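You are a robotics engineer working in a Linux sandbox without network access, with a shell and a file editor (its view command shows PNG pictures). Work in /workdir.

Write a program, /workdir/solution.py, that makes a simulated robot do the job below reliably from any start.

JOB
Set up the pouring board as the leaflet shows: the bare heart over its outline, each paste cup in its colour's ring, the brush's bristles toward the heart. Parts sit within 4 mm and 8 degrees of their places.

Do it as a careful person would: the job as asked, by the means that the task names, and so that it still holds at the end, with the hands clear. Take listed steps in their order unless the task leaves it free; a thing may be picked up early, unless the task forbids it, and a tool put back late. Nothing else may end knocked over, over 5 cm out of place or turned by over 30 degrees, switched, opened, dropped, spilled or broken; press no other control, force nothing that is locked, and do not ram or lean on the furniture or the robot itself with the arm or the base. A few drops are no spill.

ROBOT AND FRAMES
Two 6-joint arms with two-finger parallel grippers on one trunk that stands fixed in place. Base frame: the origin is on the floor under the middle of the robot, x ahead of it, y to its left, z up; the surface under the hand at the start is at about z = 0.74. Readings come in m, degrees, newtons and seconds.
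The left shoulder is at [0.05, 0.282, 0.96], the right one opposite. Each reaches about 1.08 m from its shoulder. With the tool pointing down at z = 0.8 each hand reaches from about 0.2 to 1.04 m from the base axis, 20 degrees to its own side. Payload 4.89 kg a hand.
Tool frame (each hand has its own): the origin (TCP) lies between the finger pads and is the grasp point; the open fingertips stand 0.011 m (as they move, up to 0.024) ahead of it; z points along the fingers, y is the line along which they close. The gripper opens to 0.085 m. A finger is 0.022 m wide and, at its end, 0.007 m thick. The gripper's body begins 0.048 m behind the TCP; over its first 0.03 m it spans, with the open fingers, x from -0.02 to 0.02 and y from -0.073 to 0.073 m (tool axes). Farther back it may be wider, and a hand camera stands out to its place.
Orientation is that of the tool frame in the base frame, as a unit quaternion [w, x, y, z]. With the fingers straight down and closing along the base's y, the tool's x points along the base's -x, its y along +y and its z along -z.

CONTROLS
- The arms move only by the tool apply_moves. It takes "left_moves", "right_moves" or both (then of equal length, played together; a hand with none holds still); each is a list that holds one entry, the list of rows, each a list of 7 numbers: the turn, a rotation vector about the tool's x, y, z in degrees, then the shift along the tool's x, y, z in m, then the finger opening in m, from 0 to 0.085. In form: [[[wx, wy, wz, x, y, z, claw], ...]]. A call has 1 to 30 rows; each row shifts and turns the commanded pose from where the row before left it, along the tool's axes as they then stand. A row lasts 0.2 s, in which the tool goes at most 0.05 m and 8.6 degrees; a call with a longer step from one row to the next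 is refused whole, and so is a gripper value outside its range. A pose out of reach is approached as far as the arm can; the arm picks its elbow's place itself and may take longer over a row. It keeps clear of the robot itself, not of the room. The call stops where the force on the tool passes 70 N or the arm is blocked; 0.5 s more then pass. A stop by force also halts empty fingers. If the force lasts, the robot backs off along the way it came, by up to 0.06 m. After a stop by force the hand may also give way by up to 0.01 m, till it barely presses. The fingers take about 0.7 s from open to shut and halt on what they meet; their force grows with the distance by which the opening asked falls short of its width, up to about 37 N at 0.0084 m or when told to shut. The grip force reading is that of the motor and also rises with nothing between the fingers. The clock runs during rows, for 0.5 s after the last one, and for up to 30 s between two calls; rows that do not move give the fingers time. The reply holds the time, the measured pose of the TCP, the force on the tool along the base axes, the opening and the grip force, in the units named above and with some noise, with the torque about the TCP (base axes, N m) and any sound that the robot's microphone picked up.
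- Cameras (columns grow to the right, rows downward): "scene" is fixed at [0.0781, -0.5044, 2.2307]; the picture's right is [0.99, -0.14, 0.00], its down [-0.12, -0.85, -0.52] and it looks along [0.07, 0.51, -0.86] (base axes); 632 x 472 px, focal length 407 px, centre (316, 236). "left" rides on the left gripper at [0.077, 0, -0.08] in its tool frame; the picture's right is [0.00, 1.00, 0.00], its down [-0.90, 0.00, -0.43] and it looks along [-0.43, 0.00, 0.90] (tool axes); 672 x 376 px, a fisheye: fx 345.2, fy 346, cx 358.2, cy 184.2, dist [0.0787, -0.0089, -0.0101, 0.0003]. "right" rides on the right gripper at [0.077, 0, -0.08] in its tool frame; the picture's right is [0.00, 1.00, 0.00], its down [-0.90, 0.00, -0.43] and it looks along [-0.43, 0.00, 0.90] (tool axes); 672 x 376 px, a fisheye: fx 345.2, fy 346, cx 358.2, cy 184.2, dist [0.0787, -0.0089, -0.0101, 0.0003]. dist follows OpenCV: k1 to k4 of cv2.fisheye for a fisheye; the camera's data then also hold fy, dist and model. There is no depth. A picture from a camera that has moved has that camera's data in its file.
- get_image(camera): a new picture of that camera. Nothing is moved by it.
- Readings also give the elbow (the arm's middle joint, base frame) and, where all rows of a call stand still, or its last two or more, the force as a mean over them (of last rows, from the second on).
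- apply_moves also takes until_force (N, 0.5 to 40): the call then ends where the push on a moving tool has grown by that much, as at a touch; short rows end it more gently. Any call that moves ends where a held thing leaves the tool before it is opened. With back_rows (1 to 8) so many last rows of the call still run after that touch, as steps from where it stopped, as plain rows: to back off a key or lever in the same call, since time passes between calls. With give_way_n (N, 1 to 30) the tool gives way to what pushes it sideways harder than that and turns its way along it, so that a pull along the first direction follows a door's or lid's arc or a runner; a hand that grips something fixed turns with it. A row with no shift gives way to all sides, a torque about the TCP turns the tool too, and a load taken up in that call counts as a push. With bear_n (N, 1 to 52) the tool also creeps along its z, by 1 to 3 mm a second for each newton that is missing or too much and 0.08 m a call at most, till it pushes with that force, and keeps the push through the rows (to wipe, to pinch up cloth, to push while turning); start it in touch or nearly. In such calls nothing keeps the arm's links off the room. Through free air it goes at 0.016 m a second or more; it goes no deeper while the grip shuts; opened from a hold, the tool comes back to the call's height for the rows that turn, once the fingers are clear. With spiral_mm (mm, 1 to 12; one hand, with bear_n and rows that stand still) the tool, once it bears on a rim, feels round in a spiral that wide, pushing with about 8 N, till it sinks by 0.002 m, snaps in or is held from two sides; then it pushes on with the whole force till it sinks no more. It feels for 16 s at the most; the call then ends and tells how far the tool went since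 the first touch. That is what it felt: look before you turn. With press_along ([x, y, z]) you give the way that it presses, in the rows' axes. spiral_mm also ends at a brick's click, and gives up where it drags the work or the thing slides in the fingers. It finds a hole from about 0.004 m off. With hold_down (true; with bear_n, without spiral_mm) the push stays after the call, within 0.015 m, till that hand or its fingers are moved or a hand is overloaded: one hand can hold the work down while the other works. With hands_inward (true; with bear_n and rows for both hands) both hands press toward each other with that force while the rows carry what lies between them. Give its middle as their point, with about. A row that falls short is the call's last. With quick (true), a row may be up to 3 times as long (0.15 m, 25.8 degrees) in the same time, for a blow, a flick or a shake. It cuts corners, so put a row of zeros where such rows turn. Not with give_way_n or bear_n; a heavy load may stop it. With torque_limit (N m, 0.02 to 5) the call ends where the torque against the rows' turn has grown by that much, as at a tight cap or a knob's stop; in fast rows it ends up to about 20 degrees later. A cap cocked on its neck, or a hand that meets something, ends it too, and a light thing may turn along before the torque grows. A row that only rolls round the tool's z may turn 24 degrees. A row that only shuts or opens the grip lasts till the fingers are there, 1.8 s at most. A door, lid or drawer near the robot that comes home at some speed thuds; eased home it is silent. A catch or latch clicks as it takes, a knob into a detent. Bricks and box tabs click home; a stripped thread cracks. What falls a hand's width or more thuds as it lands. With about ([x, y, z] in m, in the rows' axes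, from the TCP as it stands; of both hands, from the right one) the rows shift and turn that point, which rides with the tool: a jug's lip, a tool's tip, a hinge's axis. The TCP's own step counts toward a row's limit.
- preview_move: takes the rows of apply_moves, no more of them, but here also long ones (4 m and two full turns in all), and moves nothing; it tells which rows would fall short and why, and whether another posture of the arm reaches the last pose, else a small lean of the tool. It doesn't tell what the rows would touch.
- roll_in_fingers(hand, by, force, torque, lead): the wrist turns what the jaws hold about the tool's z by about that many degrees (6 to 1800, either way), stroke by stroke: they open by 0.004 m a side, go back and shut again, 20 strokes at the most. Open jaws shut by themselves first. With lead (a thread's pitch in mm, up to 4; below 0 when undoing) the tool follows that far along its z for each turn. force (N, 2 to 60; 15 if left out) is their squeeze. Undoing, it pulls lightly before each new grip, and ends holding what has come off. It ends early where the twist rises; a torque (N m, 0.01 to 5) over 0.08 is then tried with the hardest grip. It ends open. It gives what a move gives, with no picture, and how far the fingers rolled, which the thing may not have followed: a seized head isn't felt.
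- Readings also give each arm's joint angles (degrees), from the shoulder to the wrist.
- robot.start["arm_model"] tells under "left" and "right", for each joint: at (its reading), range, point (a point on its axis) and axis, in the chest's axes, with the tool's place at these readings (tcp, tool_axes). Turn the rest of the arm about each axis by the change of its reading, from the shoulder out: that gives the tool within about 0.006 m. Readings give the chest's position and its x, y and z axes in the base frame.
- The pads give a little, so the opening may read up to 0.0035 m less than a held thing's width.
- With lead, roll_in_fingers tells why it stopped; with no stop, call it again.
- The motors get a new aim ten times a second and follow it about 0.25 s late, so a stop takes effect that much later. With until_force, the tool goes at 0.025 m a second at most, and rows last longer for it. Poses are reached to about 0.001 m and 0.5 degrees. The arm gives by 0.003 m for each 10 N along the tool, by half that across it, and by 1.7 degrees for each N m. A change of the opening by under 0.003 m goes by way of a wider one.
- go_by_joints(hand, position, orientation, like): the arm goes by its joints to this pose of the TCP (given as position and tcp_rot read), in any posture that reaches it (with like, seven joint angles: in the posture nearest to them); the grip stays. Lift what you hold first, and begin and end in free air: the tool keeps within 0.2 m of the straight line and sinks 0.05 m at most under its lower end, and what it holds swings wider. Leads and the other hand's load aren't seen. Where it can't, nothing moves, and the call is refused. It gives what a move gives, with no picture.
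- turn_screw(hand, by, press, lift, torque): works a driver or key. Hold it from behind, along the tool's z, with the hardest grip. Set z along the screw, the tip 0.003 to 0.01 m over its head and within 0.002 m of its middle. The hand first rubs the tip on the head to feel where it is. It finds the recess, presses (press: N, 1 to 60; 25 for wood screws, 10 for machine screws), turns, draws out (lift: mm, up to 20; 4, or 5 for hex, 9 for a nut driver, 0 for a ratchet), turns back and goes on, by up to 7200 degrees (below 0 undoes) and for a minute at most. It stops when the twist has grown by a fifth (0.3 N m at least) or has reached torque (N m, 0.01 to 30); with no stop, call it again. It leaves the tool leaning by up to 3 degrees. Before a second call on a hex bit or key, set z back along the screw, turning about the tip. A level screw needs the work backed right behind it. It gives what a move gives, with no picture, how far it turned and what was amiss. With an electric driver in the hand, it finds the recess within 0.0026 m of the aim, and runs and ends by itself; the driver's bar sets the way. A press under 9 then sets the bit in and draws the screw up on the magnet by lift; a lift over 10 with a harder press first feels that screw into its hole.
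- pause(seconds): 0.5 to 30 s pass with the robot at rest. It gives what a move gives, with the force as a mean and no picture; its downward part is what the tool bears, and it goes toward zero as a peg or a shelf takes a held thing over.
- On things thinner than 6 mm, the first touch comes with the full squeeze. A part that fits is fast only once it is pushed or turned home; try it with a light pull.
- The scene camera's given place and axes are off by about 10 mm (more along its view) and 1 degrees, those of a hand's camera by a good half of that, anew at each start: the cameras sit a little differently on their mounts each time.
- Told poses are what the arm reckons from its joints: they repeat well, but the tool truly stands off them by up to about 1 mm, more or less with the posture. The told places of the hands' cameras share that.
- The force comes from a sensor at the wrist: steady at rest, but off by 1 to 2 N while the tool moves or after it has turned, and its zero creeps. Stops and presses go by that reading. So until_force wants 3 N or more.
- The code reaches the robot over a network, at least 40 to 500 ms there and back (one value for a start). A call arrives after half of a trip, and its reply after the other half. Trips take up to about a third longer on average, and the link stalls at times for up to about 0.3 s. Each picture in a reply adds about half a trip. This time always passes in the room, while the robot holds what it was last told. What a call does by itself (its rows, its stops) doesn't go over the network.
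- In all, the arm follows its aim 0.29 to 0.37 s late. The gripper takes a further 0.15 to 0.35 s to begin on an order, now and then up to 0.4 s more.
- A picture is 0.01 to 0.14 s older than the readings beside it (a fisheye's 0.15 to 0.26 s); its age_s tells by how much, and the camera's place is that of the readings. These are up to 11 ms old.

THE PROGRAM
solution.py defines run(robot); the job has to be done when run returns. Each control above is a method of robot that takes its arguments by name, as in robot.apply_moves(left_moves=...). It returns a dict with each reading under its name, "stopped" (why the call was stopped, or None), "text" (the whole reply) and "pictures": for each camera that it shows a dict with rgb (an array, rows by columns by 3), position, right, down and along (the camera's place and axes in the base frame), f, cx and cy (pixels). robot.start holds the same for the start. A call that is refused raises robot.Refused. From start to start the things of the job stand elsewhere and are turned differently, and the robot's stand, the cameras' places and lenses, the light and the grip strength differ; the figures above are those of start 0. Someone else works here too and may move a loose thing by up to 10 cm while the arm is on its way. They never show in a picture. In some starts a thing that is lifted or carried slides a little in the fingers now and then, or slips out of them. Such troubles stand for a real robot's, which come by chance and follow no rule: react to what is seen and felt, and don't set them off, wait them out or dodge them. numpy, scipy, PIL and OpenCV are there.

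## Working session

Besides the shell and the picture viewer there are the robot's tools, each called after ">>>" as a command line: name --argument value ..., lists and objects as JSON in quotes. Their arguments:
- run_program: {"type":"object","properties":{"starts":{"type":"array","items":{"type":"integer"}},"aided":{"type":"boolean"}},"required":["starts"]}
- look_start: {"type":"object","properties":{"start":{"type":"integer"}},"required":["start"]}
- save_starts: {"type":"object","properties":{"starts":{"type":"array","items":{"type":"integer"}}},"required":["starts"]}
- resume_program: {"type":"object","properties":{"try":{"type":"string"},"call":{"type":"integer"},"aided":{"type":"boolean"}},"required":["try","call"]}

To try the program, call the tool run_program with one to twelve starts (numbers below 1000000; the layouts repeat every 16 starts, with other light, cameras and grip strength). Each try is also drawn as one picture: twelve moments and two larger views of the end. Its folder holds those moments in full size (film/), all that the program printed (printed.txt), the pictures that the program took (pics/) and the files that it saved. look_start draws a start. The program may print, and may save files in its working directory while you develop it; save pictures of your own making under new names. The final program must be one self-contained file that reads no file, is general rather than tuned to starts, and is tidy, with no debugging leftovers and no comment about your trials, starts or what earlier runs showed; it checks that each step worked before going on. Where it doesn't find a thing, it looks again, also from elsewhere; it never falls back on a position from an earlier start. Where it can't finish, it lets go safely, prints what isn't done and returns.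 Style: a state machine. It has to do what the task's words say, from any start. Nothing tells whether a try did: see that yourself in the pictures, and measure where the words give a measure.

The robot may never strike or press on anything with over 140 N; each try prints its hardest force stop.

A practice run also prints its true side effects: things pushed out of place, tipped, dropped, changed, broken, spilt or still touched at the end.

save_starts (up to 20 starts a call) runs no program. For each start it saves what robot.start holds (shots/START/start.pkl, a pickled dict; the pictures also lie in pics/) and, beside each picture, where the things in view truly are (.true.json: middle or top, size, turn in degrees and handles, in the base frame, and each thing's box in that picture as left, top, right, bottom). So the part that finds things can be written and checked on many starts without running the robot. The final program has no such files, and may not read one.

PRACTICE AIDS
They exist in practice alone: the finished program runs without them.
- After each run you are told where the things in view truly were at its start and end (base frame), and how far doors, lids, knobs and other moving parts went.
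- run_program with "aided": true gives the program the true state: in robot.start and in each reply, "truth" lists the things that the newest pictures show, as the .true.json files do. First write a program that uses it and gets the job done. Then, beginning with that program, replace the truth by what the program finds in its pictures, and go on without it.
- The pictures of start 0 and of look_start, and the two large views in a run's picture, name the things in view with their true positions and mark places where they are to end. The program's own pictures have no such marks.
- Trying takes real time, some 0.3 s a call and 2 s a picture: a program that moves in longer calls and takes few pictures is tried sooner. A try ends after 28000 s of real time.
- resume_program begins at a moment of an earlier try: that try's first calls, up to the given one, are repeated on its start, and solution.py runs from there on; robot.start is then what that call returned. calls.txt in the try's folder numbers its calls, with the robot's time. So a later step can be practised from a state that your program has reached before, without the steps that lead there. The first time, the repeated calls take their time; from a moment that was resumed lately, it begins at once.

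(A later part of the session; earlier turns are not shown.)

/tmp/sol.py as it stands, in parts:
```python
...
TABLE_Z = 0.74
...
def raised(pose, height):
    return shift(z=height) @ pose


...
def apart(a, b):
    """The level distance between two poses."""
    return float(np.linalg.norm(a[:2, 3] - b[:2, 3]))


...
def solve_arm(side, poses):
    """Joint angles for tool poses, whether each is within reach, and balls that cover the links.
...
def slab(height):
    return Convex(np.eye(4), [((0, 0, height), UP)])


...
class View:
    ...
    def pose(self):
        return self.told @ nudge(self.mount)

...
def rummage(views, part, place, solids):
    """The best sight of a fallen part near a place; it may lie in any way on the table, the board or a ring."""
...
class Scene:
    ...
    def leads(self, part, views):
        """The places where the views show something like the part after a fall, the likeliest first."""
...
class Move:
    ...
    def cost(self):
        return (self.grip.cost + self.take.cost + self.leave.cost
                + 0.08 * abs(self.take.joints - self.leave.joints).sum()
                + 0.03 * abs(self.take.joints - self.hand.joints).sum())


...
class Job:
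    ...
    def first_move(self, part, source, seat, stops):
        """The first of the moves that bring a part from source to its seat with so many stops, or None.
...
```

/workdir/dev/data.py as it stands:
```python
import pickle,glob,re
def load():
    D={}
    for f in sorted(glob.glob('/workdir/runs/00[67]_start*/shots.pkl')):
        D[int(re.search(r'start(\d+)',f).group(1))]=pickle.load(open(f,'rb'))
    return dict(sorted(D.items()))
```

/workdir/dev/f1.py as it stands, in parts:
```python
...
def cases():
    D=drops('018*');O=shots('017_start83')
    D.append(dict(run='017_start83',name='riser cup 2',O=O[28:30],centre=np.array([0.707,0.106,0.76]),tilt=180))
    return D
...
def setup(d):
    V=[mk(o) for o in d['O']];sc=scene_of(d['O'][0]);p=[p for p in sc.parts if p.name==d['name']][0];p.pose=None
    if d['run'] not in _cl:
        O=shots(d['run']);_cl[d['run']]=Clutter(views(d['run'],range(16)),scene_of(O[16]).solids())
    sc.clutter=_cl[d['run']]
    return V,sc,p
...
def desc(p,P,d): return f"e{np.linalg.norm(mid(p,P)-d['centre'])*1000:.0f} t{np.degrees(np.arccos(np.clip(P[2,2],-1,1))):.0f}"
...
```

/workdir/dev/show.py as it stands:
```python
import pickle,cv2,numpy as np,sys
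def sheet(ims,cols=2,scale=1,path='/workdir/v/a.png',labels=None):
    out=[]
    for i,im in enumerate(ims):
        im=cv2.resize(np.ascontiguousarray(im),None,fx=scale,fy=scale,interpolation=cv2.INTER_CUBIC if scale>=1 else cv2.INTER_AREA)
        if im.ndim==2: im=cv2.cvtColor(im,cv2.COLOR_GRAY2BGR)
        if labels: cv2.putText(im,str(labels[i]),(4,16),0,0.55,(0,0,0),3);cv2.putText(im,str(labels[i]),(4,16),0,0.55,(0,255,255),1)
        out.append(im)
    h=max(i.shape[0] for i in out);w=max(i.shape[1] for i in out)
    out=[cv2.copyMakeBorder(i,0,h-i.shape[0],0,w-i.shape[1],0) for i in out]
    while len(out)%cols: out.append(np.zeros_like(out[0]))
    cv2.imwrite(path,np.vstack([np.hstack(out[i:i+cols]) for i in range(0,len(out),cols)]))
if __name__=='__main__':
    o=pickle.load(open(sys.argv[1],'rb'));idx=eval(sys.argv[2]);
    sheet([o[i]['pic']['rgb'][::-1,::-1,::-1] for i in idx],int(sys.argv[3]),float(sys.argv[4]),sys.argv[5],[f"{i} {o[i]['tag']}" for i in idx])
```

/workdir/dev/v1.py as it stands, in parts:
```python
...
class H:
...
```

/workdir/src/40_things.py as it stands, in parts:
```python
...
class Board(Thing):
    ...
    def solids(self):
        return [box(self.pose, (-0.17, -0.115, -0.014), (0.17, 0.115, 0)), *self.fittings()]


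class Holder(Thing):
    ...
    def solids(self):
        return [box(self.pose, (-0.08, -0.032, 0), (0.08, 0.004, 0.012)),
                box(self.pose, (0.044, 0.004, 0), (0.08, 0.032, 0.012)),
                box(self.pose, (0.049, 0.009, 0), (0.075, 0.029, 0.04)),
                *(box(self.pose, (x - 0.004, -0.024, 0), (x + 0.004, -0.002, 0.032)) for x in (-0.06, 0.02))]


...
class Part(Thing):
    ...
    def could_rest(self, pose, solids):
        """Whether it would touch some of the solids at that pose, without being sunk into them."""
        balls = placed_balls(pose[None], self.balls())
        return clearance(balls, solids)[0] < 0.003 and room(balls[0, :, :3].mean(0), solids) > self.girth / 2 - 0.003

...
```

```bash
cd /workdir && cat src/70_job.py
```

```text
# ---------------------------------------------------------------------------------------------
# The job
# ---------------------------------------------------------------------------------------------

SURVEY_SPOTS = {"right": [(0.42, -0.22), (0.78, -0.22)],
                "left": [(0.42, 0.15), (0.76, 0.15), (0.76, 0.48), (0.42, 0.48)]}
SEARCH_SPOTS = list(product((0.7, 0.48, 0.92), (-0.15, 0.15, 0.42)))
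SWINGS = np.array([0, 60, -60]) * DEG
TALLEST = TABLE_Z + 0.115
SQUEEZE = 0.009
MOST_TRIES, MOST_AIMS, MOST_TROUBLES = 9, 6, 25


class State(Enum):
    SURVEY = auto()
    CALIBRATE = auto()
    SEARCH = auto()
    PLAN = auto()
    APPROACH = auto()
    GRASP = auto()
    CARRY = auto()
    AIM = auto()
    SET_DOWN = auto()
    CHECK = auto()
    INSPECT = auto()
    RECOVER = auto()
    FINISH = auto()
    END = auto()


class Job:
    """The state machine.  Each state is the method of its name, which returns the next state."""

    def __init__(self, robot):
        self.robot = robot
        self.hands = [Hand(robot, "right"), Hand(robot, "left")]
        self.scene = Scene()
        self.views = []
        self.move, self.last_seen = None, None
        self.holding, self.dropped = False, False
        self.tries, self.aims, self.troubles = Counter(), 0, 0

    def run(self):
        state = State.SURVEY
        while state is not State.END:
            try:
                state = getattr(self, state.name.lower())()
            except (Trouble, self.robot.Refused) as trouble:
                print(f"{state.name}: {trouble}")
                self.troubles += 1
                if state is State.FINISH:
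                    state = State.END
                else:
                    hopeless = self.troubles > MOST_TROUBLES or not self.scene.mapped
                    state = State.FINISH if hopeless else State.RECOVER
        undone = [part.name for part in self.scene.parts if part.seat is None]
        print("Not done: " + ", ".join(undone) if undone else "The pouring board is set up.")

    # States ----------------------------------------------------------------------------------

    def survey(self):
        """Look over the table from above and find the board and the leaflet."""
        scene = self.scene
        for lean in (-8 * DEG, 10 * DEG):
            for hand in self.hands:
                for x, y in SURVEY_SPOTS[hand.side]:
                    hand.go(pointing((x, y, 1.08), 0, lean))
                    self.views.append(hand.look())
                hand.go(hand.home)
            for thing, view in product((scene.board, scene.leaflet), self.views[::-1]):
                if thing.pose is None:
                    scene.locate(thing, [view], 0.5)
            if scene.board.pose is not None and scene.leaflet.pose is not None:
                return State.CALIBRATE
        raise Trouble("the board and the leaflet are not both to be seen")

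    def calibrate(self):
        """Learn how each camera sits from views all round the board."""
        scene = self.scene
        for distance in (0.29, 0.25, 0.33):
            views = [self.look_at(hand, scene.board.outline(), distance, swing * DEG)
                     for hand in self.hands for swing in (-100, -50, 0, 50, 100)]
            self.views += filter(None, views)
            if calibrate(self.views, scene.board, [hand.mount for hand in self.hands]) > 0.7:
                scene.locate(scene.leaflet, self.views)
                return State.SEARCH
        raise Trouble("the views of the board do not agree")

    def search(self):
        """Find what is missing, from ever more places; the likeliest place comes first."""
        scene = self.scene
        found = State.INSPECT if self.dropped else State.PLAN
        if scene.complete(self.views):
            return found
        likely = self.last_seen if scene.mapped else scene.holder.pose if scene.missing()[0] in scene.tools else None
        near = [] if likely is None else [(likely[:2, 3], swing) for swing in SWINGS]
        for places in (near, [(spot, swing) for swing in (0, 70 * DEG) for spot in SEARCH_SPOTS]):
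            for spot, swing in places:
                views = self.look_over((*spot, TABLE_Z + 0.05), 0.28, [swing])
                self.views += views
                if views and scene.complete(self.views):
                    return found
            if scene.mapped and all(self.find_fallen(thing) for thing in scene.missing()):
                return found
        print("Not found: " + ", ".join(thing.name for thing in scene.missing()))
        return State.FINISH

    def plan(self):
        """Choose the next move in the leaflet's order, by way of stops where there is no direct one."""
        choices = self.scene.next_choices()
        if not choices:
            return State.INSPECT
        for stops, (part, seat) in product(range(3), choices):
            move = self.tries[part] < MOST_TRIES and self.first_move(part, part.pose, seat, stops)
            if move:
                self.move = move
                self.tries[part] += 1
                part.tried += [move.take.grasp, move.leave.grasp]
                return State.APPROACH
        print(f"No way is left to move the {choices[0][0].name}.")
        return State.FINISH

    def approach(self):
        """Come to the part in stages, looking at each whether it is still where it was."""
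        hand, part, take = self.move.hand, self.move.part, self.move.take
        self.park(self.other(hand))
        hand.grip(take.approach[0][1])
        self.travel(hand, take.hover)
        solids, change = self.scene.solids(part), np.eye(4)
        for stage, (pose, _) in enumerate(take.approach):
            if stage and hand.feel(change @ pose):
                raise Trouble(f"the fingers met something on the way to the {part.name}")
            sight = track([hand.look()], part, part.pose, 0.004 if stage else 0.012, solids=solids)
            if stage == 0 and sight.sure:
                change, part.pose = part.gripped(sight.pose) @ inverse(part.gripped(part.pose)), sight.pose
                hand.go(change @ pose, 0.4)
            elif not part.stays(sight, part.pose) and (stage == 0 or sight.seen > 0.3):
                raise Trouble(f"the {part.name} is not where it was")
        take.tilting = [(change @ pose, gap) for pose, gap in take.tilting]
        return State.GRASP

    def grasp(self):
        hand, part, grip, take = self.move.hand, self.move.part, self.move.grip, self.move.take
        if grip.grazing and hand.feel(raised(hand.pose, -GRAZE - 0.003), 0.001):
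            hand.go(raised(hand.pose, fingertip(grip.width) - fingertip(hand.gap)), 0.1)
        hand.grip(max(grip.width - SQUEEZE, 0))
        if not hand.holds(take.tilting[0][1] if take.tilting else grip.width):
            raise Trouble(f"the fingers did not shut on the {part.name}")
        self.holding, self.aims, part.seat = True, 0, None
        if take.tilting:
            hand.follow([pose for pose, _ in spread(take.tilting, 0.006)[1:]])
        hand.go(raised(hand.pose, part.lift), 0.4)
        return State.CARRY

    def carry(self):
        hand, part = self.move.hand, self.move.part
        self.check_hold()
        self.travel(hand, raised(self.move.leave.grasp, part.lift), 0.8)
        self.check_hold()
        part.pose = hand.pose @ inverse(self.move.grip.pose)
        return State.AIM

    def aim(self):
        """See how the part lies in the fingers and where its seat is, and aim anew from that."""
        move, scene = self.move, self.scene
        hand, part, other = move.hand, move.part, self.other(move.hand)
        self.aims += 1
        views = [] if part is scene.heart else [hand.look()]
        if part.flat:
            views += filter(None, [self.look_at(other, part.outline(), 0.28, face=part.face(), alone=False)])
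            self.park(other)
        if views:
            board = scene.board_in(views)
            sight = track_held(views, part, part.pose, hand.pose)
            if sight.unanimous:
                part.pose = sight.pose
                move.grip.pose = inverse(part.pose) @ hand.pose
            if move.seat is not None:
                move.target = board @ move.seat
        if self.aims > MOST_AIMS or not self.choose_leave(move.target):
            raise Trouble(f"the {part.name} cannot be set down as it is held")
        settled = close(hand.pose, raised(move.leave.grasp, part.lift), 0.012, 5 * DEG)
        return State.SET_DOWN if settled else State.CARRY

    def set_down(self):
        """Lower the part till it is felt to sit, and only then let go."""
        hand, part, leave = self.move.hand, self.move.part, self.move.leave
        over, under = raised(leave.grasp, part.lift), raised(leave.grasp, 0 if leave.tilting else -0.004)

        def perched():
            return hand.pose[2, 3] - leave.grasp[2, 3] > max(0.005, 0.45 * part.socket)

        hand.go(over, 0.4)
        hand.go(raised(leave.grasp, part.socket + 0.008), 0.3)
        hand.feel(under, 0.002)
        self.check_hold()
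        if perched() and part.socket > 0.005:
            hand.seek_hole(part.spiral)
            hand.feel(raised(hand.pose, under[2, 3] - hand.pose[2, 3]), 0.002)
            self.check_hold()
        if perched():
            hand.go(raised(hand.pose, over[2, 3] - hand.pose[2, 3]), 0.3)
            return State.CARRY
        if leave.tilting:
            hand.follow([pose for pose, _ in spread(leave.tilting[::-1], 0.004)[1:]])
        if part.nestle is not None:
            hand.go(self.move.target @ part.nestle @ inverse(self.move.target) @ hand.pose, 0.04)
        hand.grip(leave.approach[-1][1])
        self.holding, part.pose = False, self.move.target
        for pose, _ in leave.approach[-2::-1]:
            hand.go(pose, 0.4)
        return State.CHECK

    def check(self):
        """See where the part has come to rest, with a second look where the first leaves doubt."""
        move, scene = self.move, self.scene
        hand, part, found = move.hand, move.part, False
        first = [] if part is scene.heart else [hand.look()]
        for swing in (0, 1) if part.flat else (None, 0, 1):
            view = first[0] if swing is None else self.look_at(hand, part.outline(), 0.24, swing, part.face())
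            found |= view is not None and scene.judge(part, [*first, view] if part.flat else [view], move.seat)
            if found and (move.seat is None or part.seat is not None):
                break
        if not found:
            raise Trouble(f"the {part.name} is not where it was left")
        self.move = None
        return State.PLAN

    def inspect(self):
        """Look over the board after a fall and at the end; what has left its place is moved again."""
        scene, self.dropped = self.scene, False
        covered = [] if scene.heart.seat is None else scene.risers
        views = [self.look_at(hand, scene.board.outline(), 0.32) for hand in self.hands]
        for part in [part for part in scene.parts if part.seat is not None and part not in covered]:
            seat, found = part.seat, False
            for view in sorted(filter(None, views), key=lambda view: view.slant(part.pose[:3, 3])):
                if not found or part.seat is None:
                    found |= scene.judge(part, [view], seat)
            if not found:
                print(f"INSPECT: the {part.name} is not to be seen in its place")
                self.tries[part] += 1
                self.lose(part)
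                return State.SEARCH if self.tries[part] <= MOST_TRIES else State.FINISH
        return State.PLAN if scene.next_choices() else State.FINISH

    def recover(self):
        """After trouble, put a part that is still held down elsewhere, or else back off and look for it."""
        move = self.move
        if move is None:
            return State.SEARCH
        if self.holding and move.hand.holds(move.grip.width):
            move.seat, self.aims = None, 0
            return State.CARRY if any(map(self.choose_leave, self.scene.stops(move.part))) else State.FINISH
        if self.holding:
            move.part.pose, self.dropped = move.hand.pose @ inverse(move.grip.pose), True
        self.move = None
        self.lose(move.part)
        self.let_go(move)
        return State.SEARCH

    def finish(self):
        """Put down whatever is still held and bring both hands clear."""
        if self.holding:
            self.move.hand.feel(raised(self.move.hand.pose, -0.25), 0.01)
            self.let_go(self.move)
        for hand in self.hands:
            self.park(hand)
        return State.END

    # Steps that the states share --------------------------------------------------------------

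    def other(self, hand):
        return self.hands[hand is self.hands[0]]

    def obstacles(self, hand):
        load = [self.move.part] if self.holding and hand is self.move.hand else []
        return [*self.scene.obstacles(*load), self.other(hand).body()]

    def way_to(self, hand, end, gap=TRAVEL_GAP):
        laden = self.holding and hand is self.move.hand
        balls = laden_balls(self.move.part, self.move.grip) if laden else gripper_balls(hand.opening)
        floor = TALLEST if self.scene.missing() else TABLE_Z
        return route(hand, hand.pose, end, balls, self.obstacles(hand), floor, gap)

    def travel(self, hand, end, pace=1.0):
        legs = self.way_to(hand, end) or self.way_to(hand, end, TRAVEL_GAP / 2)
        if legs is None:
            raise Trouble(f"the {hand.side} arm has no clear way")
        for pose, long_way in legs:
            if long_way or not close(hand.pose, pose, 0.002, DEG):
                hand.go(pose, pace, long_way)

    def park(self, hand):
        if not close(hand.pose, hand.home, 0.02, 5 * DEG):
            self.travel(hand, hand.home)

    def look_at(self, hand, points, distance, swing=0.0, face=None, alone=True):
        """A view of the points from that hand, or None where it can get to no good place for it."""
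        if alone:
            self.park(self.other(hand))
        unknown = [slab(TALLEST)] if self.scene.missing() else []
        for pose in vantages(hand, points, distance, swing, face, self.obstacles(hand), unknown)[:8]:
            if self.way_to(hand, pose):
                with suppress(OutOfReach):
                    self.travel(hand, pose)
                    hand.grip(OPEN)
                    return hand.look(self.other(hand).body())
        return None

    def look_over(self, place, distance, swings):
        """Views of a place on the table, one for each swing, from the nearer hand if it can."""
        around = circle(0, 0, 0.3 * distance, 8)[0] + place
        near, far = sorted(self.hands, key=lambda hand: abs(hand.shoulder[1] - place[1]))
        views = [self.look_at(near, around, distance, swing) or self.look_at(far, around, distance, swing)
                 for swing in swings]
        return list(filter(None, views))

    def find_fallen(self, thing):
        """Look closely at what might be the thing after a fall; return whether it is found."""
        for place in self.scene.leads(thing, self.views)[:3] if thing.tumbles else []:
            views = self.look_over(place, 0.25, SWINGS)
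            if len(views) > 1:
                self.scene.confirm(thing, views, place)
            if thing.pose is not None:
                return True
        return False

    def first_move(self, part, source, seat, stops):
        """The first of the moves that bring a part from source to its seat with so many stops, or None.

        A fallen part may first have to be laid down anew, and a round one is stood up before it is seated.
        """
        scene = self.scene
        if stops:
            targets = [stop for stop in scene.stops(part) if part.lies(stop) == (stops > 1) <= part.lies(source)]
        else:
            targets = [] if isinstance(part, Round) and part.lies(source) else [scene.board.pose @ seat]
        for target in targets:
            move = best_move(self.hands, part, source, target, scene.obstacles(part))
            if move and (not stops or any(self.first_move(part, target, seat, fewer) for fewer in range(stops))):
                move.seat = None if stops else seat
                return move
        return None

    def check_hold(self):
        if not self.move.hand.holds(self.move.grip.width):
            raise Trouble(f"the {self.move.part.name} has slipped out of the fingers")

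    def choose_leave(self, target):
        """Choose how to leave the held part at the target; return whether there is a way."""
        move, hand = self.move, self.move.hand
        leaves = rate_stances(hand, move.part, target, move.grip, False, self.obstacles(hand))
        for leave in sorted(leaves, key=lambda leave: leave.cost + 8 * abs(leave.joints - hand.joints).sum())[:4]:
            if self.way_to(hand, raised(leave.grasp, move.part.lift)):
                move.leave, move.target = leave, target
                return True
        return False

    def let_go(self, move):
        """Open the fingers and draw them back along their own axis, as far as the arm can."""
        hand = move.hand
        hand.grip(max(hand.opening, move.leave.approach[-1][1]))
        self.holding = False
        back = between(hand.pose, hand.pose @ shift(z=-0.05), 0.008)
        hand.play(back[np.cumprod(solve_arm(hand.side, back)[1]) > 0])

    def lose(self, part):
        self.last_seen, self.views = part.pose, []
        self.scene.forget(part)


def run(robot):
    Job(robot).run()
```

```bash
cd /workdir && ls dev runs && cat dev/build.py dev/spy.py dev/drop.py dev/rl.py dev/f0.py dev/f1.py dev/v1.py dev/score.py dev/ed.py
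```

```text
dev:
aided1.py
b1.py
build.py
c1.py
cal.pkl
cal2.pkl
collect.py
d1.py
d2.py
d3.py
d4.py
data.py
drop.py
ed.py
explore_base.py
f0.py
f1.py
f2.py
f3.py
f4.py
f5.py
g1.py
g2.py
geo0.py
h1.py
h2.py
hx.py
ih.py
ih2.py
k1.py
m1.py
m2.py
m3.py
m4.py
m5.py
mont.py
mosaic.py
ov.py
p1.py
p2.py
plan0.py
probe.py
pv.py
r1.py
r2.py
r3.py
recal.py
rl.py
s1.py
s2.py
s3.py
score.py
sets.py
show.py
spy.py
st.py
st1.py
sv.py
t1.py
t2.py
t3.py
t4.py
t5.py
t6.py
t7.py
t8.py
v1.py

runs:
002_start7
003_start3
004_start2
005_start2
006_start12
006_start15
007_start0
007_start1
007_start10
007_start11
007_start14
007_start3
007_start4
007_start5
007_start6
007_start7
007_start8
007_start9
008_start0
008_start1
009_start17
009_start19
009_start22
009_start25
009_start26
010_start22
011_start22
012_start32
012_start33
012_start34
012_start35
012_start36
012_start37
013_start39
013_start40
013_start41
013_start42
013_start43
013_start44
013_start45
013_start46
013_start47
014_start53
014_start58
014_start59
014_start61
014_start62
014_start63
015_start64
015_start65
015_start66
015_start67
015_start68
015_start70
015_start71
015_start72
016_start67
017_start100
017_start101
017_start73
017_start76
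017_start77
017_start83
017_start88
017_start90
017_start91
017_start92
017_start94
017_start95
018_start102
018_start103
018_start104
018_start105
import glob,sys,types
def text(extra=(),skip=()):
    t=''.join(open(f).read() for f in sorted(glob.glob('/workdir/src/*.py')) if not any(s in f for s in skip))
    return t+''.join('\n\n'+open(f).read() for f in extra)
def module(extra=(),skip=()):
    m=types.ModuleType('sol');sys.modules['sol']=m;open('/tmp/sol.py','w').write(text(extra,skip));exec(compile(text(extra,skip),'/tmp/sol.py','exec'),m.__dict__);return m
if __name__=='__main__':
    open('/workdir/solution.py','w').write(text(sys.argv[1:]))
import pickle as _pk,time as _t,traceback as _tb
np.set_printoptions(precision=3,suppress=True,linewidth=200)
class _Spy:
    def __init__(s,r): s.r=r;s.Refused=r.Refused;s.start=r.start;s.calls=0;s.t=0;s.truth=None
    def apply_moves(s,**k):
        x=s.r.apply_moves(**k);s.calls+=1;s.t=x['time_s'];s.last=x
        if x['stopped'] and 'until_force' not in k or 'spiral_mm' in k: _log('   STOP',x['stopped'],x['text'][-250:].replace('\n',' | ') if 'spiral_mm' in k else '')
        if 'sound' in x['text'].lower() or 'thud' in x['text']: _log('   SOUND',[l for l in x['text'].split('\n') if 'sound' in l.lower() or 'thud' in l])
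        return x
    def get_image(s,**k):
        x=s.r.get_image(**k);s.calls+=1;s.truth=x.get('truth');s.pic=x['pictures'][k['camera']];return x
_L=None
def _log(*a): print(*a,file=_L,flush=True)
def _mid(p):
    z={Riser:0.02,PasteCup:0.0285,Dropper:0.049,Stick:0.057}.get(type(p),0);return transform(p.pose,(0,0,z))
def _err(p,truth):
    key={'riser':'riser','heart':'plywood','brush':'dabbing','stir':'stir','dropper':'dropper'}.get(p.name.split()[0],p.name)
    c=[t for t in truth or [] if key in t['name'] and 'size' in t]
    if not c or p.pose is None: return ''
    t=min(c,key=lambda t:np.linalg.norm(t['centre']-_mid(p)))
    return f"err {((_mid(p)-t['centre'])*1000).round(1)} tilt {np.degrees(np.arccos(min(1,p.pose[2,2]))):.1f}/{t['tilt']}"+(f" yaw {wrap(yaw_of(p.pose)-t['yaw']*DEG)/DEG:.1f}" if not isinstance(p,Round) else '')
def run(robot):
    global _L,track,track_held
    _L=open('log.txt','w');spy=_Spy(robot);job=Job(spy);shots=[];state=['']
    look=Hand.look
    def spylook(h,*scr):
        v=look(h,*scr);p=dict(spy.pic);p['rgb']=cv2.imencode('.png',p['rgb'])[1];m=job.move
        shots.append(dict(screens=[s.balls for s in scr],tag=state[0]+' '+(m.part.name if m else ''),side=h.side,pose=h.pose,gap=h.gap,pic=p,truth=spy.truth,call=spy.calls,mount=h.mount.copy(),tool=m and m.hand.pose,things={t.name:t.pose for t in [job.scene.board,job.scene.leaflet,job.scene.holder,job.scene.rest]+job.scene.parts}));return v
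    Hand.look=spylook
    seen=[]
    def wrapt(f):
        def g(v,th,guess,*a,**k):
            x=f(v,th,guess,*a,**k)
            if state[0] in('approach','aim','check','inspect'):
                d=inverse(guess)@x.pose;seen.append(f"{x.support:.2f}{f'({x.least:.2f})' if len(v)>1 else ''}/{x.seen:.2f}/{np.linalg.norm(d[:3,3])*1000:.1f}mm/{np.linalg.norm(rotvec(d))/DEG:.1f}")
            return x
        return g
    track=wrapt(track);track_held=wrapt(track_held)
    bi=job.scene.board_in
    def board_in(*a):
        P=bi(*a);seen.append('B'+str(((P-job.scene.board.pose)[:2,3]*1000).round(1)));return P
    job.scene.board_in=board_in
    def wraps(n):
        f=getattr(job,n)
        def g():
            state[0]=n;m=job.move;seen.clear();t0=_t.process_time()
            try: r=f()
            except Exception as e: _log(f'!! {n} c{spy.calls} v{len(shots)}',repr(e),*seen,_err(m.part,spy.truth) if m else '');raise
            m=job.move or m;x=''
            if n=='plan' and job.move: x=f"{m.part.name} {m.hand.side} lean {np.degrees(np.arccos(min(1,-m.take.hover[2,2]))):.0f},{np.degrees(np.arccos(min(1,-m.leave.hover[2,2]))):.0f} cost {m.cost():.1f} {'STOP' if m.seat is None else ''} from {m.part.pose[:3,3]}"
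            if n in('approach','aim','check'): x=_err(m.part,spy.truth)
            if n=='check': x+=f" seat {m.part.seat is not None} off {apart(shift(*_mid(m.part)),m.target)*1000:.1f}"
            if n=='grasp': x=f'gap {m.hand.gap}'
            if n=='calibrate': x=f"{len(job.views)} views {[h.mount*1000 for h in job.hands]}"
            if n=='search': x=f"{len(job.views)} views"
            if n!='carry': _log(f"{'' if n in('plan','search','inspect','recover') else '  '}{n} c{spy.calls} v{len(shots)} t{spy.t:.0f} cpu{_t.process_time()-t0:.0f}",x,*seen)
            return r
        setattr(job,n,g)
    for s in State:
        if s is not State.END: wraps(s.name.lower())
    feel=Hand.feel
    def spyfeel(h,end,*a):
        r=feel(h,end,*a)
        if state[0]=='set_down': seen.append(f"feel {r} {((h.pose-job.move.leave.grasp)[:3,3]*1000).round(1)}")
        return r
    Hand.feel=spyfeel
    try: job.run()
    except Exception: _log(_tb.format_exc());raise
    finally: _pk.dump(shots,open('shots.pkl','wb'))
_rng=np.random.default_rng(int(_t.time()))
def _carry(self):
    m=self.move;hand,part=m.hand,m.part
    legs=self.way_to(hand,raised(m.leave.grasp,part.lift))
    hand.go(legs[0][0],0.8)
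    P=between(hand.pose,legs[1][0],0.024,4.2*DEG,legs[1][1],eased=True)[:28];n=max(3,int(len(P)*_rng.uniform(0.35,0.85)))
    rows=[]
    for k,(a,b) in enumerate(zip([hand.pose,*P],P[:n+2])):
        c=inverse(a)@b;rows.append([float(v) for v in (*rotvec(c)/DEG,*c[:3,3],hand.opening if k<n-1 else min(OPEN,m.grip.width+0.02))])
    hand.opening=rows[-1][-1];hand.read(self.robot.apply_moves(**{hand.side+'_moves':[rows]}))
    at=hand.pose@inverse(m.grip.pose);self.holding=False;part.pose=at
    hand.go(raised(hand.pose,0.06));x,y=at[:2,3];keep=part.pose;part.pose=None
    around=circle(x,y,0.08,8)[0]+(TABLE_Z+0.05)*UP
    hands=sorted(self.hands,key=lambda h:abs(h.shoulder[1]-y));T={}
    for swing in (0,60,-60):
        if self.look_at(hands[0],around,0.28,swing*DEG) or self.look_at(hands[1],around,0.28):
            T.update({(t['name'],*t['centre']):t for t in self.robot.truth if 'size' in t})
    key={'riser':'riser','heart':'plywood','brush':'dabbing','stir':'stir','dropper':'dropper'}.get(part.name.split()[0],part.name)
    c=[t for t in T.values() if key in t['name'] and not any(np.linalg.norm(p.pose[:2,3]-t['centre'][:2])<0.012 for p in self.scene.risers if p is not part and p.pose is not None)]
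    if c:
        t=min(c,key=lambda t:np.linalg.norm(t['centre'][:2]-at[:2,3]));keep=shift(*t['centre'][:2],t['foot_top_z'][0])
        _log('DROP',part.name,'from',at[:3,3],'to',t['centre'],'tilt',t['tilt'],t['foot_top_z'],'dist %.0f'%(1000*apart(keep,at)))
    else: _log('DROP',part.name,'from',at[:3,3],'not seen')
    part.pose=keep;part.seat=np.eye(4);self.move=None
    return State.PLAN
Job.carry=_carry
_plan=Job.plan
def _plan2(self):
    self.scene.heart.seat=np.eye(4)
    if not self.scene.next_choices(): return State.FINISH
    s=_plan(self)
    if s is State.FINISH: self.scene.next_choices()[0][0].seat=np.eye(4);return State.PLAN
    return s
Job.plan=_plan2
from pv import *
import glob
def rundir(s): return sorted(glob.glob(f'/workdir/runs/*_start{s}'))[-1] if isinstance(s,int) else '/workdir/runs/'+s
def shots(s): return pickle.load(open(rundir(s)+'/shots.pkl','rb'))
def mk(o,mount=None):
    h=FH(o['side']);h.mount[:]=o['mount'] if mount is None else mount;h.pose,h.gap=o['pose'],o['gap']
    p=dict(o['pic']);p['rgb']=cv2.imdecode(p['rgb'],1);v=View(p,h,[Balls(b) for b in o.get('screens',[])]);v.rgb=p['rgb'];v.tag=o['tag'];v.side=h.side;v.truth=o['truth'];v.o=o;v.things=[]
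    for t in v.truth or []:
        if 'size' not in t: continue
        th,P=truepose(t)
        if th: th.pose=P;th.t=t;v.things.append(th)
    return v
def views(s,idx=None):
    O=shots(s);M={o['side']:o['mount'] for o in O}
    return [mk(O[i],M[O[i]['side']]) for i in (range(len(O)) if idx is None else idx)]
def scene_of(o):
    sc=Scene()
    for t in [sc.board,sc.leaflet,sc.holder,sc.rest]+sc.parts: t.pose=o['things'][t.name]
    return sc
def plain(v): return v.rgb[::-1,::-1,::-1]
if __name__=='__main__':
    s=sys.argv[1];s=int(s) if s.isdigit() else s;idx=list(eval(sys.argv[2]));V=views(s,idx)
    sheet([plain(v) for v in V],int(sys.argv[3]),float(sys.argv[4]),labels=[f'{i} {v.tag} {v.side[0]}' for i,v in zip(idx,V)])
from rl import *
import re
def drops(pat='018*'):
    out=[]
    for d in sorted(glob.glob('/workdir/runs/'+pat)):
        d=os.path.basename(d);O=shots(d);L=[l for l in open(rundir(d)+'/log.txt') if l.startswith('DROP') and ' to ' in l]
        for l in L:
            m=re.match(r'DROP (.*) from \[(.*?)\] to (\[.*?\]) tilt (\d+)',l);n=m[1]
            I=[i for i,o in enumerate(O) if o['tag']=='carry '+n]
            out.append(dict(run=d,name=n,idx=I,centre=np.array(eval(m[3])),tilt=int(m[4]),at=np.array(m[2].split(),float),O=[O[i] for i in I]))
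    return out
import os
def crop(v,c,r=55,s=2.5,items=()):
    im=overlay(v,items,s)[::-1,::-1];u=(v.project(c)*s).astype(int);R=int(r*s)
    im=cv2.copyMakeBorder(im,R,R,R,R,0);u=np.clip(u,0,np.array(im.shape[1::-1])-2*R)
    return im[u[1]:u[1]+2*R,u[0]:u[0]+2*R][::-1,::-1]
if __name__=='__main__':
    D=[d for d in drops() if d['tilt']>5 and 'stick' not in d['name']];ims=[];lab=[]
    for d in D:
        for k in range(3):
            ims.append(crop(mk(d['O'][min(k,len(d['O'])-1)]),d['centre'],55,2));lab.append(f"{d['run'][-3:]} {d['name'][:5]} {d['tilt']}")
    sheet(ims,6,1,labels=lab)
from f0 import *
def cases():
    D=drops('018*');O=shots('017_start83')
    D.append(dict(run='017_start83',name='riser cup 2',O=O[28:30],centre=np.array([0.707,0.106,0.76]),tilt=180))
    return D
_cl={}
def setup(d):
    V=[mk(o) for o in d['O']];sc=scene_of(d['O'][0]);p=[p for p in sc.parts if p.name==d['name']][0];p.pose=None
    if d['run'] not in _cl:
        O=shots(d['run']);_cl[d['run']]=Clutter(views(d['run'],range(16)),scene_of(O[16]).solids())
    sc.clutter=_cl[d['run']]
    return V,sc,p
def mid(p,P): return transform(P,(0,0,{Riser:0.02,PasteCup:0.0285,Dropper:0.049,Stick:0.057}.get(type(p),0)))
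def desc(p,P,d): return f"e{np.linalg.norm(mid(p,P)-d['centre'])*1000:.0f} t{np.degrees(np.arccos(np.clip(P[2,2],-1,1))):.0f}"
if __name__=='__main__':
  G=sys.modules['sol'].__dict__;R=G['rummage']
  for k,d in enumerate(cases()):
    if not eval(sys.argv[1]): continue
    V,sc,p=setup(d);t=time.process_time();sol=sc.solids(p);S=[]
    sc.locate(p,V);o='-' if p.pose is None else desc(p,p.pose,d);p.pose=None
    def spy(*a): S.append(R(*a));return S[-1]
    G['rummage']=spy;L=sc.leads(p,V) if 'ord' not in sys.argv else [];S.sort(key=lambda s:-s.support)
    print(k,d['run'][-3:],d['name'],d['tilt'],f'{time.process_time()-t:.0f}s',len(S),'ordinary',o,*[f"[{s.support:.2f} {s.least:.2f} {desc(p,s.pose,d)}{'' if p.could_rest(s.pose,[slab(TABLE_Z),*sol]) else ' X'}]" for s in S[:4]],flush=True)
from rl import *
import os
class H:
    def __init__(s,side,pose=None,gap=OPEN):
        s.side=side;sg=1 if side=='left' else -1;s.shoulder=SHOULDER*[1,sg,1];s.home=pointing((0.42,0.52*sg,1.08));s.pose=s.home if pose is None else pose;s.gap=gap
    body=Hand.body
def case(d,tag='aim stir stick'):
    O=shots(d);I=[i for i,o in enumerate(O) if o['tag']==tag]
    if not I: return
    o=O[I[0]];sc=scene_of(o);st=sc.tools[1];h=H(o['side'],o['pose'],o['gap']);g=H('left' if o['side']=='right' else 'right')
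    sol=[*sc.obstacles(),h.body()];P=vantages(g,st.outline(),0.28,0,st.face(),sol,[]);out=[]
    for p in P[:8]:
        eye=transform(p,CAMERA);ok=route(g,g.pose,p,gripper_balls(OPEN),sol) is not None
        out.append(f"{abs(unit(eye-st.outline().mean(0))@st.face()):.2f}{'+' if ok else '-'}")
    print(d[-2:],h.side,len(P),*out)
if __name__=='__main__':
    for d in sorted(glob.glob('/workdir/runs/01[4-9]*')): case(os.path.basename(d))
# true end state of logged (aided) runs
from rl import *
import os
def score(d):
    O=shots(d);last={};ris=[]
    for o in O:
        for t in o['truth'] or []:
            if 'size' not in t: continue
            if 'riser' in t['name']: ris=[r for r in ris if np.linalg.norm(np.subtract(r['centre'],t['centre']))>0.02]+[t]
            else: last[t['name']]=t
    b=last['pouring board'];B=inverse(truepose(b)[1]);out=[]
    def off(t,g): return np.linalg.norm(transform(B,t['centre'])[:2]-g)*1000
    out.append('ris '+' '.join(f"{min(off(r,g) for r in ris):.1f}" for g in DISCS));bad=max(min(off(r,g) for r in ris) for g in DISCS)>4
    for k,g in (('plywood',HEART_PLACE),('silver paste',RINGS['silver']),('gold paste',RINGS['gold']),('red paste',RINGS['red']),('dropper',RINGS['blue']),('dabbing',BRUSH_PLACE),('stir',STICK_PLACE)):
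        t=[t for n,t in last.items() if k in n][0];e=off(t,g);y=wrap((t['yaw']-b['yaw'])*DEG)/DEG;bad|=e>4
        out.append(f"{k[:4]} {e:.1f}"+(f"/{y:.0f}°" if k in('plywood','dabbing') else '')+(f"/t{t['tilt']}" if t['tilt']>0 and k!='dabbing' else ''))
    print(d,'BAD' if bad else 'ok ',' | '.join(out))
for d in sorted(glob.glob('/workdir/runs/'+sys.argv[1])): score(os.path.basename(d))
def edit(p,*pairs):
    p='/workdir/src/'+p if '/' not in p else p
    t=open(p).read()
    for a,b in pairs:
        if isinstance(a,tuple):
            i=t.index(a[0]);j=t.index(a[1],i) if a[1] else len(t);t=t[:i]+b+t[j:]
        else:
            assert a in t,a
            t=t.replace(a,b)
    open(p,'w').write(t)
```

```bash
cd /workdir/dev && cat pv.py | head -80; grep -h DROP ../runs/018*/log.txt
```

```text
import build,time,sys,pickle
from data import load
from show import sheet
globals().update(build.module().__dict__)
np.set_printoptions(precision=3,suppress=True,linewidth=170)
class FH:
    def __init__(s,side): s.side=side;s.mount=np.zeros(6)
def mkviews(views,mounts=None):
    hands={n:FH(n) for n in('left','right')};out=[]
    if mounts:
        for n in hands: hands[n].mount[:]=mounts[n]
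    for o in views:
        h=hands[o['side']]
        if 'read' in o:
            r=o['read'];q=r[h.side+'_tcp_rot'];h.pose=shift(*r[h.side+'_position']);h.pose[:3,:3]=Rotation.from_quat([*q[1:],q[0]]).as_matrix();h.gap=r[h.side+'_finger_gap']
        else: h.pose,h.gap=o['pose'],o['gap']
        v=View(o['pic'],h);v.rgb=o['pic']['rgb'];v.tag=o['tag'];v.side=h.side;v.truth=o.get('truth');out.append(v)
    return hands,out
def overlay(v,items,scale=1,crop=None):
    im=cv2.resize(np.ascontiguousarray(v.rgb[:,:,::-1]),None,fx=scale,fy=scale,interpolation=cv2.INTER_CUBIC)
    for th,pose in items:
        e=edges_in(v,th,pose);u=(v.project(e[:,:3])+.5)*scale-.5
        for p,w in zip(u,e[:,10]): cv2.circle(im,(int(p[0]*16),int(p[1]*16)),14,(0,255,0) if w>0.4 else (255,0,255),-1,cv2.LINE_AA,4)
    if crop:
        c=np.clip(u.mean(0),crop//2,np.array(im.shape[1::-1])-crop//2).astype(int);im=im[c[1]-crop//2:c[1]+crop//2,c[0]-crop//2:c[0]+crop//2]
    return im[::-1,::-1]
def truepose(t):
    n=t['name'];c=np.array(t['centre']);y=t['yaw']*DEG
    if 'leaflet' in n: return Leaflet('leaflet'),level(*c[:2],0.74,y)@shift(y=-0.098)
    if n=='pouring board': return Board('board'),level(*c[:2],BOARD_Z,y)
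    z=t['foot_top_z'][0]
    for k,f,zz in (('riser',lambda:Riser('riser'),z),('paste',lambda:PasteCup(n.split()[0]),z),('dropper',lambda:Dropper('dropper'),z),('plywood',lambda:Heart('heart',[]),c[2]+0.0005),('dabbing',lambda:Brush('brush'),c[2]),('stir stick',lambda:Stick('stick'),z),('brush holder',lambda:Holder('holder'),z)):
        if k in n: return f(),level(*c[:2],zz,y)
    return None,None
DROP riser cup 2 from [0.637 0.171 0.784] to [0.598, 0.112, 0.77] tilt 74 [0.734, 0.806] dist 71
DROP riser cup 1 from [0.741 0.042 0.815] to [0.718, -0.026, 0.782] tilt 20 [0.75, 0.813] dist 72
DROP riser cup 4 from [0.784 0.045 0.799] to [0.801, -0.026, 0.786] tilt 0 [0.766, 0.806] dist 73
DROP riser cup 3 from [0.721 0.011 0.814] to [0.728, -0.099, 0.76] tilt 0 [0.74, 0.78] dist 110
DROP silver paste cup from [0.725 0.031 0.815] to [0.46, 0.328, 0.763] tilt 82 [0.721, 0.805] dist 398
DROP red paste cup from [0.666 0.111 0.798] to [0.626, 0.041, 0.777] tilt 82 [0.735, 0.819] dist 80
DROP stir stick from [0.55  0.167 0.807] to [0.538, 0.148, 0.741] tilt 90 [0.74, 0.742] dist 22
DROP riser cup 1 from [0.657 0.052 0.785] to [0.662, -0.028, 0.767] tilt 19 [0.738, 0.797] dist 80
DROP riser cup 2 from [0.644 0.064 0.784] to [0.612, 0.017, 0.774] tilt 0 [0.754, 0.794] dist 56
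DROP riser cup 3 from [0.686 0.026 0.834] to [0.713, -0.035, 0.76] tilt 0 [0.74, 0.78] dist 67
DROP riser cup 4 from [0.692 0.044 0.813] to [0.733, 0.032, 0.774] tilt 0 [0.754, 0.794] dist 43
DROP silver paste cup from [0.847 0.017 0.8  ] to [0.88, -0.088, 0.768] tilt 0 [0.74, 0.797] dist 110
DROP red paste cup from [0.674 0.057 0.814] to [0.808, -0.157, 0.763] tilt 82 [0.725, 0.802] dist 253
DROP brush from [0.656 0.177 0.881] to [0.624, 0.211, 0.758] tilt 18 [0.753, 0.762] dist 47
DROP stir stick from [0.798 0.149 0.792] to [0.768, 0.12, 0.758] tilt 93 [0.754, 0.762] dist 42
DROP riser cup 1 from [0.646 0.204 0.784] to [0.545, 0.184, 0.76] tilt 0 [0.74, 0.78] dist 103
DROP riser cup 2 from [0.744 0.156 0.8  ] to [0.748, 0.103, 0.786] tilt 0 [0.766, 0.806] dist 53
DROP riser cup 3 from [0.625 0.144 0.814] to [0.645, 0.085, 0.774] tilt 0 [0.754, 0.794] dist 63
DROP riser cup 4 from [0.672 0.198 0.833] to [0.657, 0.166, 0.774] tilt 0 [0.754, 0.794] dist 35
DROP gold paste cup from [ 0.733 -0.02   0.799] to [0.694, -0.068, 0.768] tilt 0 [0.74, 0.797] dist 62
DROP dropper from [0.71  0.03  0.799] to [0.807, -0.119, 0.756] tilt 90 [0.735, 0.778] dist 178
DROP stir stick from [0.486 0.176 0.793] to [0.485, 0.152, 0.741] tilt 90 [0.74, 0.742] dist 24
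DROP riser cup 1 from [0.639 0.196 0.784] to [0.582, 0.168, 0.76] tilt 0 [0.74, 0.78] dist 63
DROP riser cup 2 from [0.722 0.173 0.799] to [0.678, 0.12, 0.774] tilt 0 [0.754, 0.794] dist 69
DROP riser cup 3 from [0.832 0.126 0.799] to [0.855, 0.055, 0.786] tilt 0 [0.766, 0.806] dist 75
DROP riser cup 4 from [0.666 0.192 0.813] to [0.637, 0.164, 0.767] tilt 19 [0.737, 0.798] dist 40
DROP silver paste cup from [ 0.844 -0.011  0.814] to [0.908, -0.037, 0.768] tilt 0 [0.74, 0.797] dist 69
DROP dropper from [ 0.794 -0.09   0.834] to [0.841, -0.228, 0.756] tilt 90 [0.733, 0.78] dist 146
DROP stir stick from [ 0.577 -0.018  0.792] to [0.567, -0.051, 0.741] tilt 90 [0.74, 0.742] dist 34
```

```bash
cd /workdir/dev && cat > f6.py <<'E'
# cache the found poses of dropped parts
from f1 import *
out={}
G=sys.modules['sol'].__dict__
for k,d in enumerate(cases()):
    if not eval(sys.argv[1]): continue
    V,sc,p=setup(d);t=time.process_time();sol=sc.solids(p)
    s=rummage(V[:3],p,d['centre'] if not isinstance(p,(Brush,Stick)) else (sc.leads(p,V)+[d['centre']])[0],sol)
    print(k,d['name'],d['tilt'],f'{s.support:.2f} {s.least:.2f}',desc(p,s.pose,d),p.could_rest(s.pose,[slab(TABLE_Z),*sol]),flush=True)
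    pickle.dump(s.pose,open(f'/tmp/fallen{k}.pkl','wb'))
E
(OMP_NUM_THREADS=1 python f6.py "k%2==0" > /tmp/o0.txt 2>&1 &); OMP_NUM_THREADS=1 python f6.py "k%2==1" > /tmp/o1.txt 2>&1; sleep 8; sort -n /tmp/o0.txt /tmp/o1.txt
```

```text
0 riser cup 2 74 0.81 0.74 e1 t75 True
1 riser cup 1 20 0.93 0.92 e2 t20 True
2 riser cup 4 0 0.93 0.88 e1 t1 True
3 riser cup 3 0 0.91 0.88 e1 t4 True
4 silver paste cup 82 0.95 0.95 e10 t80 False
5 red paste cup 82 0.83 0.80 e0 t83 True
6 stir stick 90 0.99 0.99 e2 t92 True
7 riser cup 1 19 0.91 0.90 e0 t20 True
8 riser cup 2 0 0.89 0.86 e2 t3 True
9 riser cup 3 0 0.91 0.90 e1 t2 True
10 riser cup 4 0 0.85 0.83 e2 t2 True
11 silver paste cup 0 0.81 0.79 e4 t4 True
12 red paste cup 82 0.84 0.80 e2 t77 True
13 brush 18 0.77 0.74 e1 t3 True
14 stir stick 93 1.00 0.99 e2 t87 True
15 riser cup 1 0 0.92 0.89 e1 t2 True
16 riser cup 2 0 0.88 0.84 e1 t1 True
17 riser cup 3 0 0.91 0.90 e2 t2 True
18 riser cup 4 0 0.88 0.86 e1 t1 True
19 gold paste cup 0 0.83 0.77 e8 t14 True
20 dropper 90 0.94 0.92 e3 t91 True
21 stir stick 90 0.97 0.93 e1 t93 True
22 riser cup 1 0 0.82 0.76 e1 t2 True
23 riser cup 2 0 0.86 0.81 e1 t2 False
24 riser cup 3 0 0.78 0.77 e6 t14 True
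25 riser cup 4 19 0.87 0.84 e1 t16 True
26 silver paste cup 0 0.87 0.81 e2 t1 True
27 dropper 90 0.93 0.91 e2 t89 True
28 stir stick 90 0.99 0.98 e2 t90 True
29 riser cup 2 180 0.79 0.75 e1 t178 True
```

```bash
cd /workdir/dev && cat > f7.py <<'E'
# plan chains for fallen parts
from f1 import *
from v1 import H
class FJ(Job):
    def __init__(s,sc):
        s.scene=sc;s.hands=[H('right'),H('left')];s.tries=Counter();s.holding=False
        for h in s.hands: h.joints=solve_arm(h.side,h.home[None])[0][0]
def lean(P): return np.degrees(np.arccos(np.clip(-P[2,2],-1,1)))
def chain(sc,p):
    j=FJ(sc);out=[]
    seats=[s for s in p.seats if not any(q is not p and q.pose is not None and apart(q.pose,sc.board.pose@s)<0.02 for q in sc.risers if p in sc.risers)] or p.seats
    for n in range(4):
        t=time.process_time();m=None
        for stops,seat in product(range(3),seats):
            m=j.first_move(p,p.pose,seat,stops)
            if m: break
        if not m: out.append(f'NONE {time.process_time()-t:.0f}s');break
        out.append(f"[{stops} {m.hand.side[0]} lean {lean(m.take.grasp):.0f}>{lean(m.leave.grasp):.0f} c{m.cost():.1f} {time.process_time()-t:.0f}s to {m.target[:2,3].round(2)} t{np.degrees(np.arccos(np.clip(m.target[2,2],-1,1))):.0f}]")
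        p.pose=m.target
        if m.seat is not None: break
    return out
if __name__=='__main__':
  for k,d in enumerate(cases()):
    if not eval(sys.argv[1]): continue
    V,sc,p=setup(d);p.pose=pickle.load(open(f'/tmp/fallen{k}.pkl','rb'))
    if k==4: p.pose=raised(p.pose,-0.005)
    print(k,d['name'],d['tilt'],p.pose[:3,3].round(2),*chain(sc,p),flush=True)
E
(OMP_NUM_THREADS=1 timeout 560 python f7.py "k%2==0 and d['tilt']>5" > /tmp/o0.txt 2>&1 &); OMP_NUM_THREADS=1 timeout 560 python f7.py "k%2==1 and d['tilt']>5" > /tmp/o1.txt 2>&1; sleep 8; sort -n /tmp/o0.txt /tmp/o1.txt
```

```text
0 riser cup 2 74 [0.58 0.11 0.76] [1 r lean 16>60 c2.1 3s to [0.53 0.  ] t0] [0 l lean 0>0 c0.2 2s to [0.7  0.22] t0]
1 riser cup 1 20 [ 0.72 -0.02  0.76] [0 l lean 20>0 c0.2 2s to [0.7  0.22] t0]
4 silver paste cup 82 [0.44 0.34 0.76] [1 r lean 25>60 c1.6 3s to [0.53 0.  ] t0] [0 r lean 0>0 c0.2 2s to [0.73 0.05] t0]
5 red paste cup 82 [0.63 0.07 0.77] [1 r lean 36>48 c0.4 4s to [ 0.53 -0.05] t0] [0 l lean 0>0 c0.3 2s to [0.8  0.05] t0]
6 stir stick 90 [0.54 0.2  0.74] [0 r lean 18>70 c2.6 0s to [ 0.67 -0.02] t0]
7 riser cup 1 19 [ 0.66 -0.02  0.75] [0 r lean 20>0 c0.2 2s to [0.66 0.08] t0]
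12 red paste cup 82 [ 0.8  -0.13  0.76] NONE 12s
13 brush 18 [0.62 0.21 0.76] [0 l lean 3>0 c2.4 0s to [0.84 0.05] t0]
14 stir stick 93 [0.81 0.08 0.75] [0 l lean 17>70 c2.4 0s to [0.89 0.1 ] t0]
20 dropper 90 [ 0.76 -0.13  0.76] NONE 15s
21 stir stick 90 [0.47 0.21 0.74] [0 r lean 37>50 c2.9 0s to [0.65 0.03] t0]
25 riser cup 4 19 [0.64 0.16 0.75] [0 l lean 16>0 c0.2 2s to [0.75 0.27] t0]
27 dropper 90 [ 0.82 -0.19  0.76] [1 r lean 30>60 c1.5 3s to [ 0.58 -0.05] t0] [0 r lean 0>0 c0.2 2s to [0.78 0.03] t0]
28 stir stick 90 [0.55 0.   0.74] [0 r lean 20>70 c3.3 0s to [0.72 0.03] t0]
29 riser cup 2 180 [0.71 0.11 0.78] [2 l lean 34>45 c1.1 26s to [ 0.55 -0.03] t99] [1 r lean 42>60 c3.0 3s to [ 0.55 -0.03] t0] [0 l lean 0>0 c0.2 2s to [0.57 0.21] t0]
```

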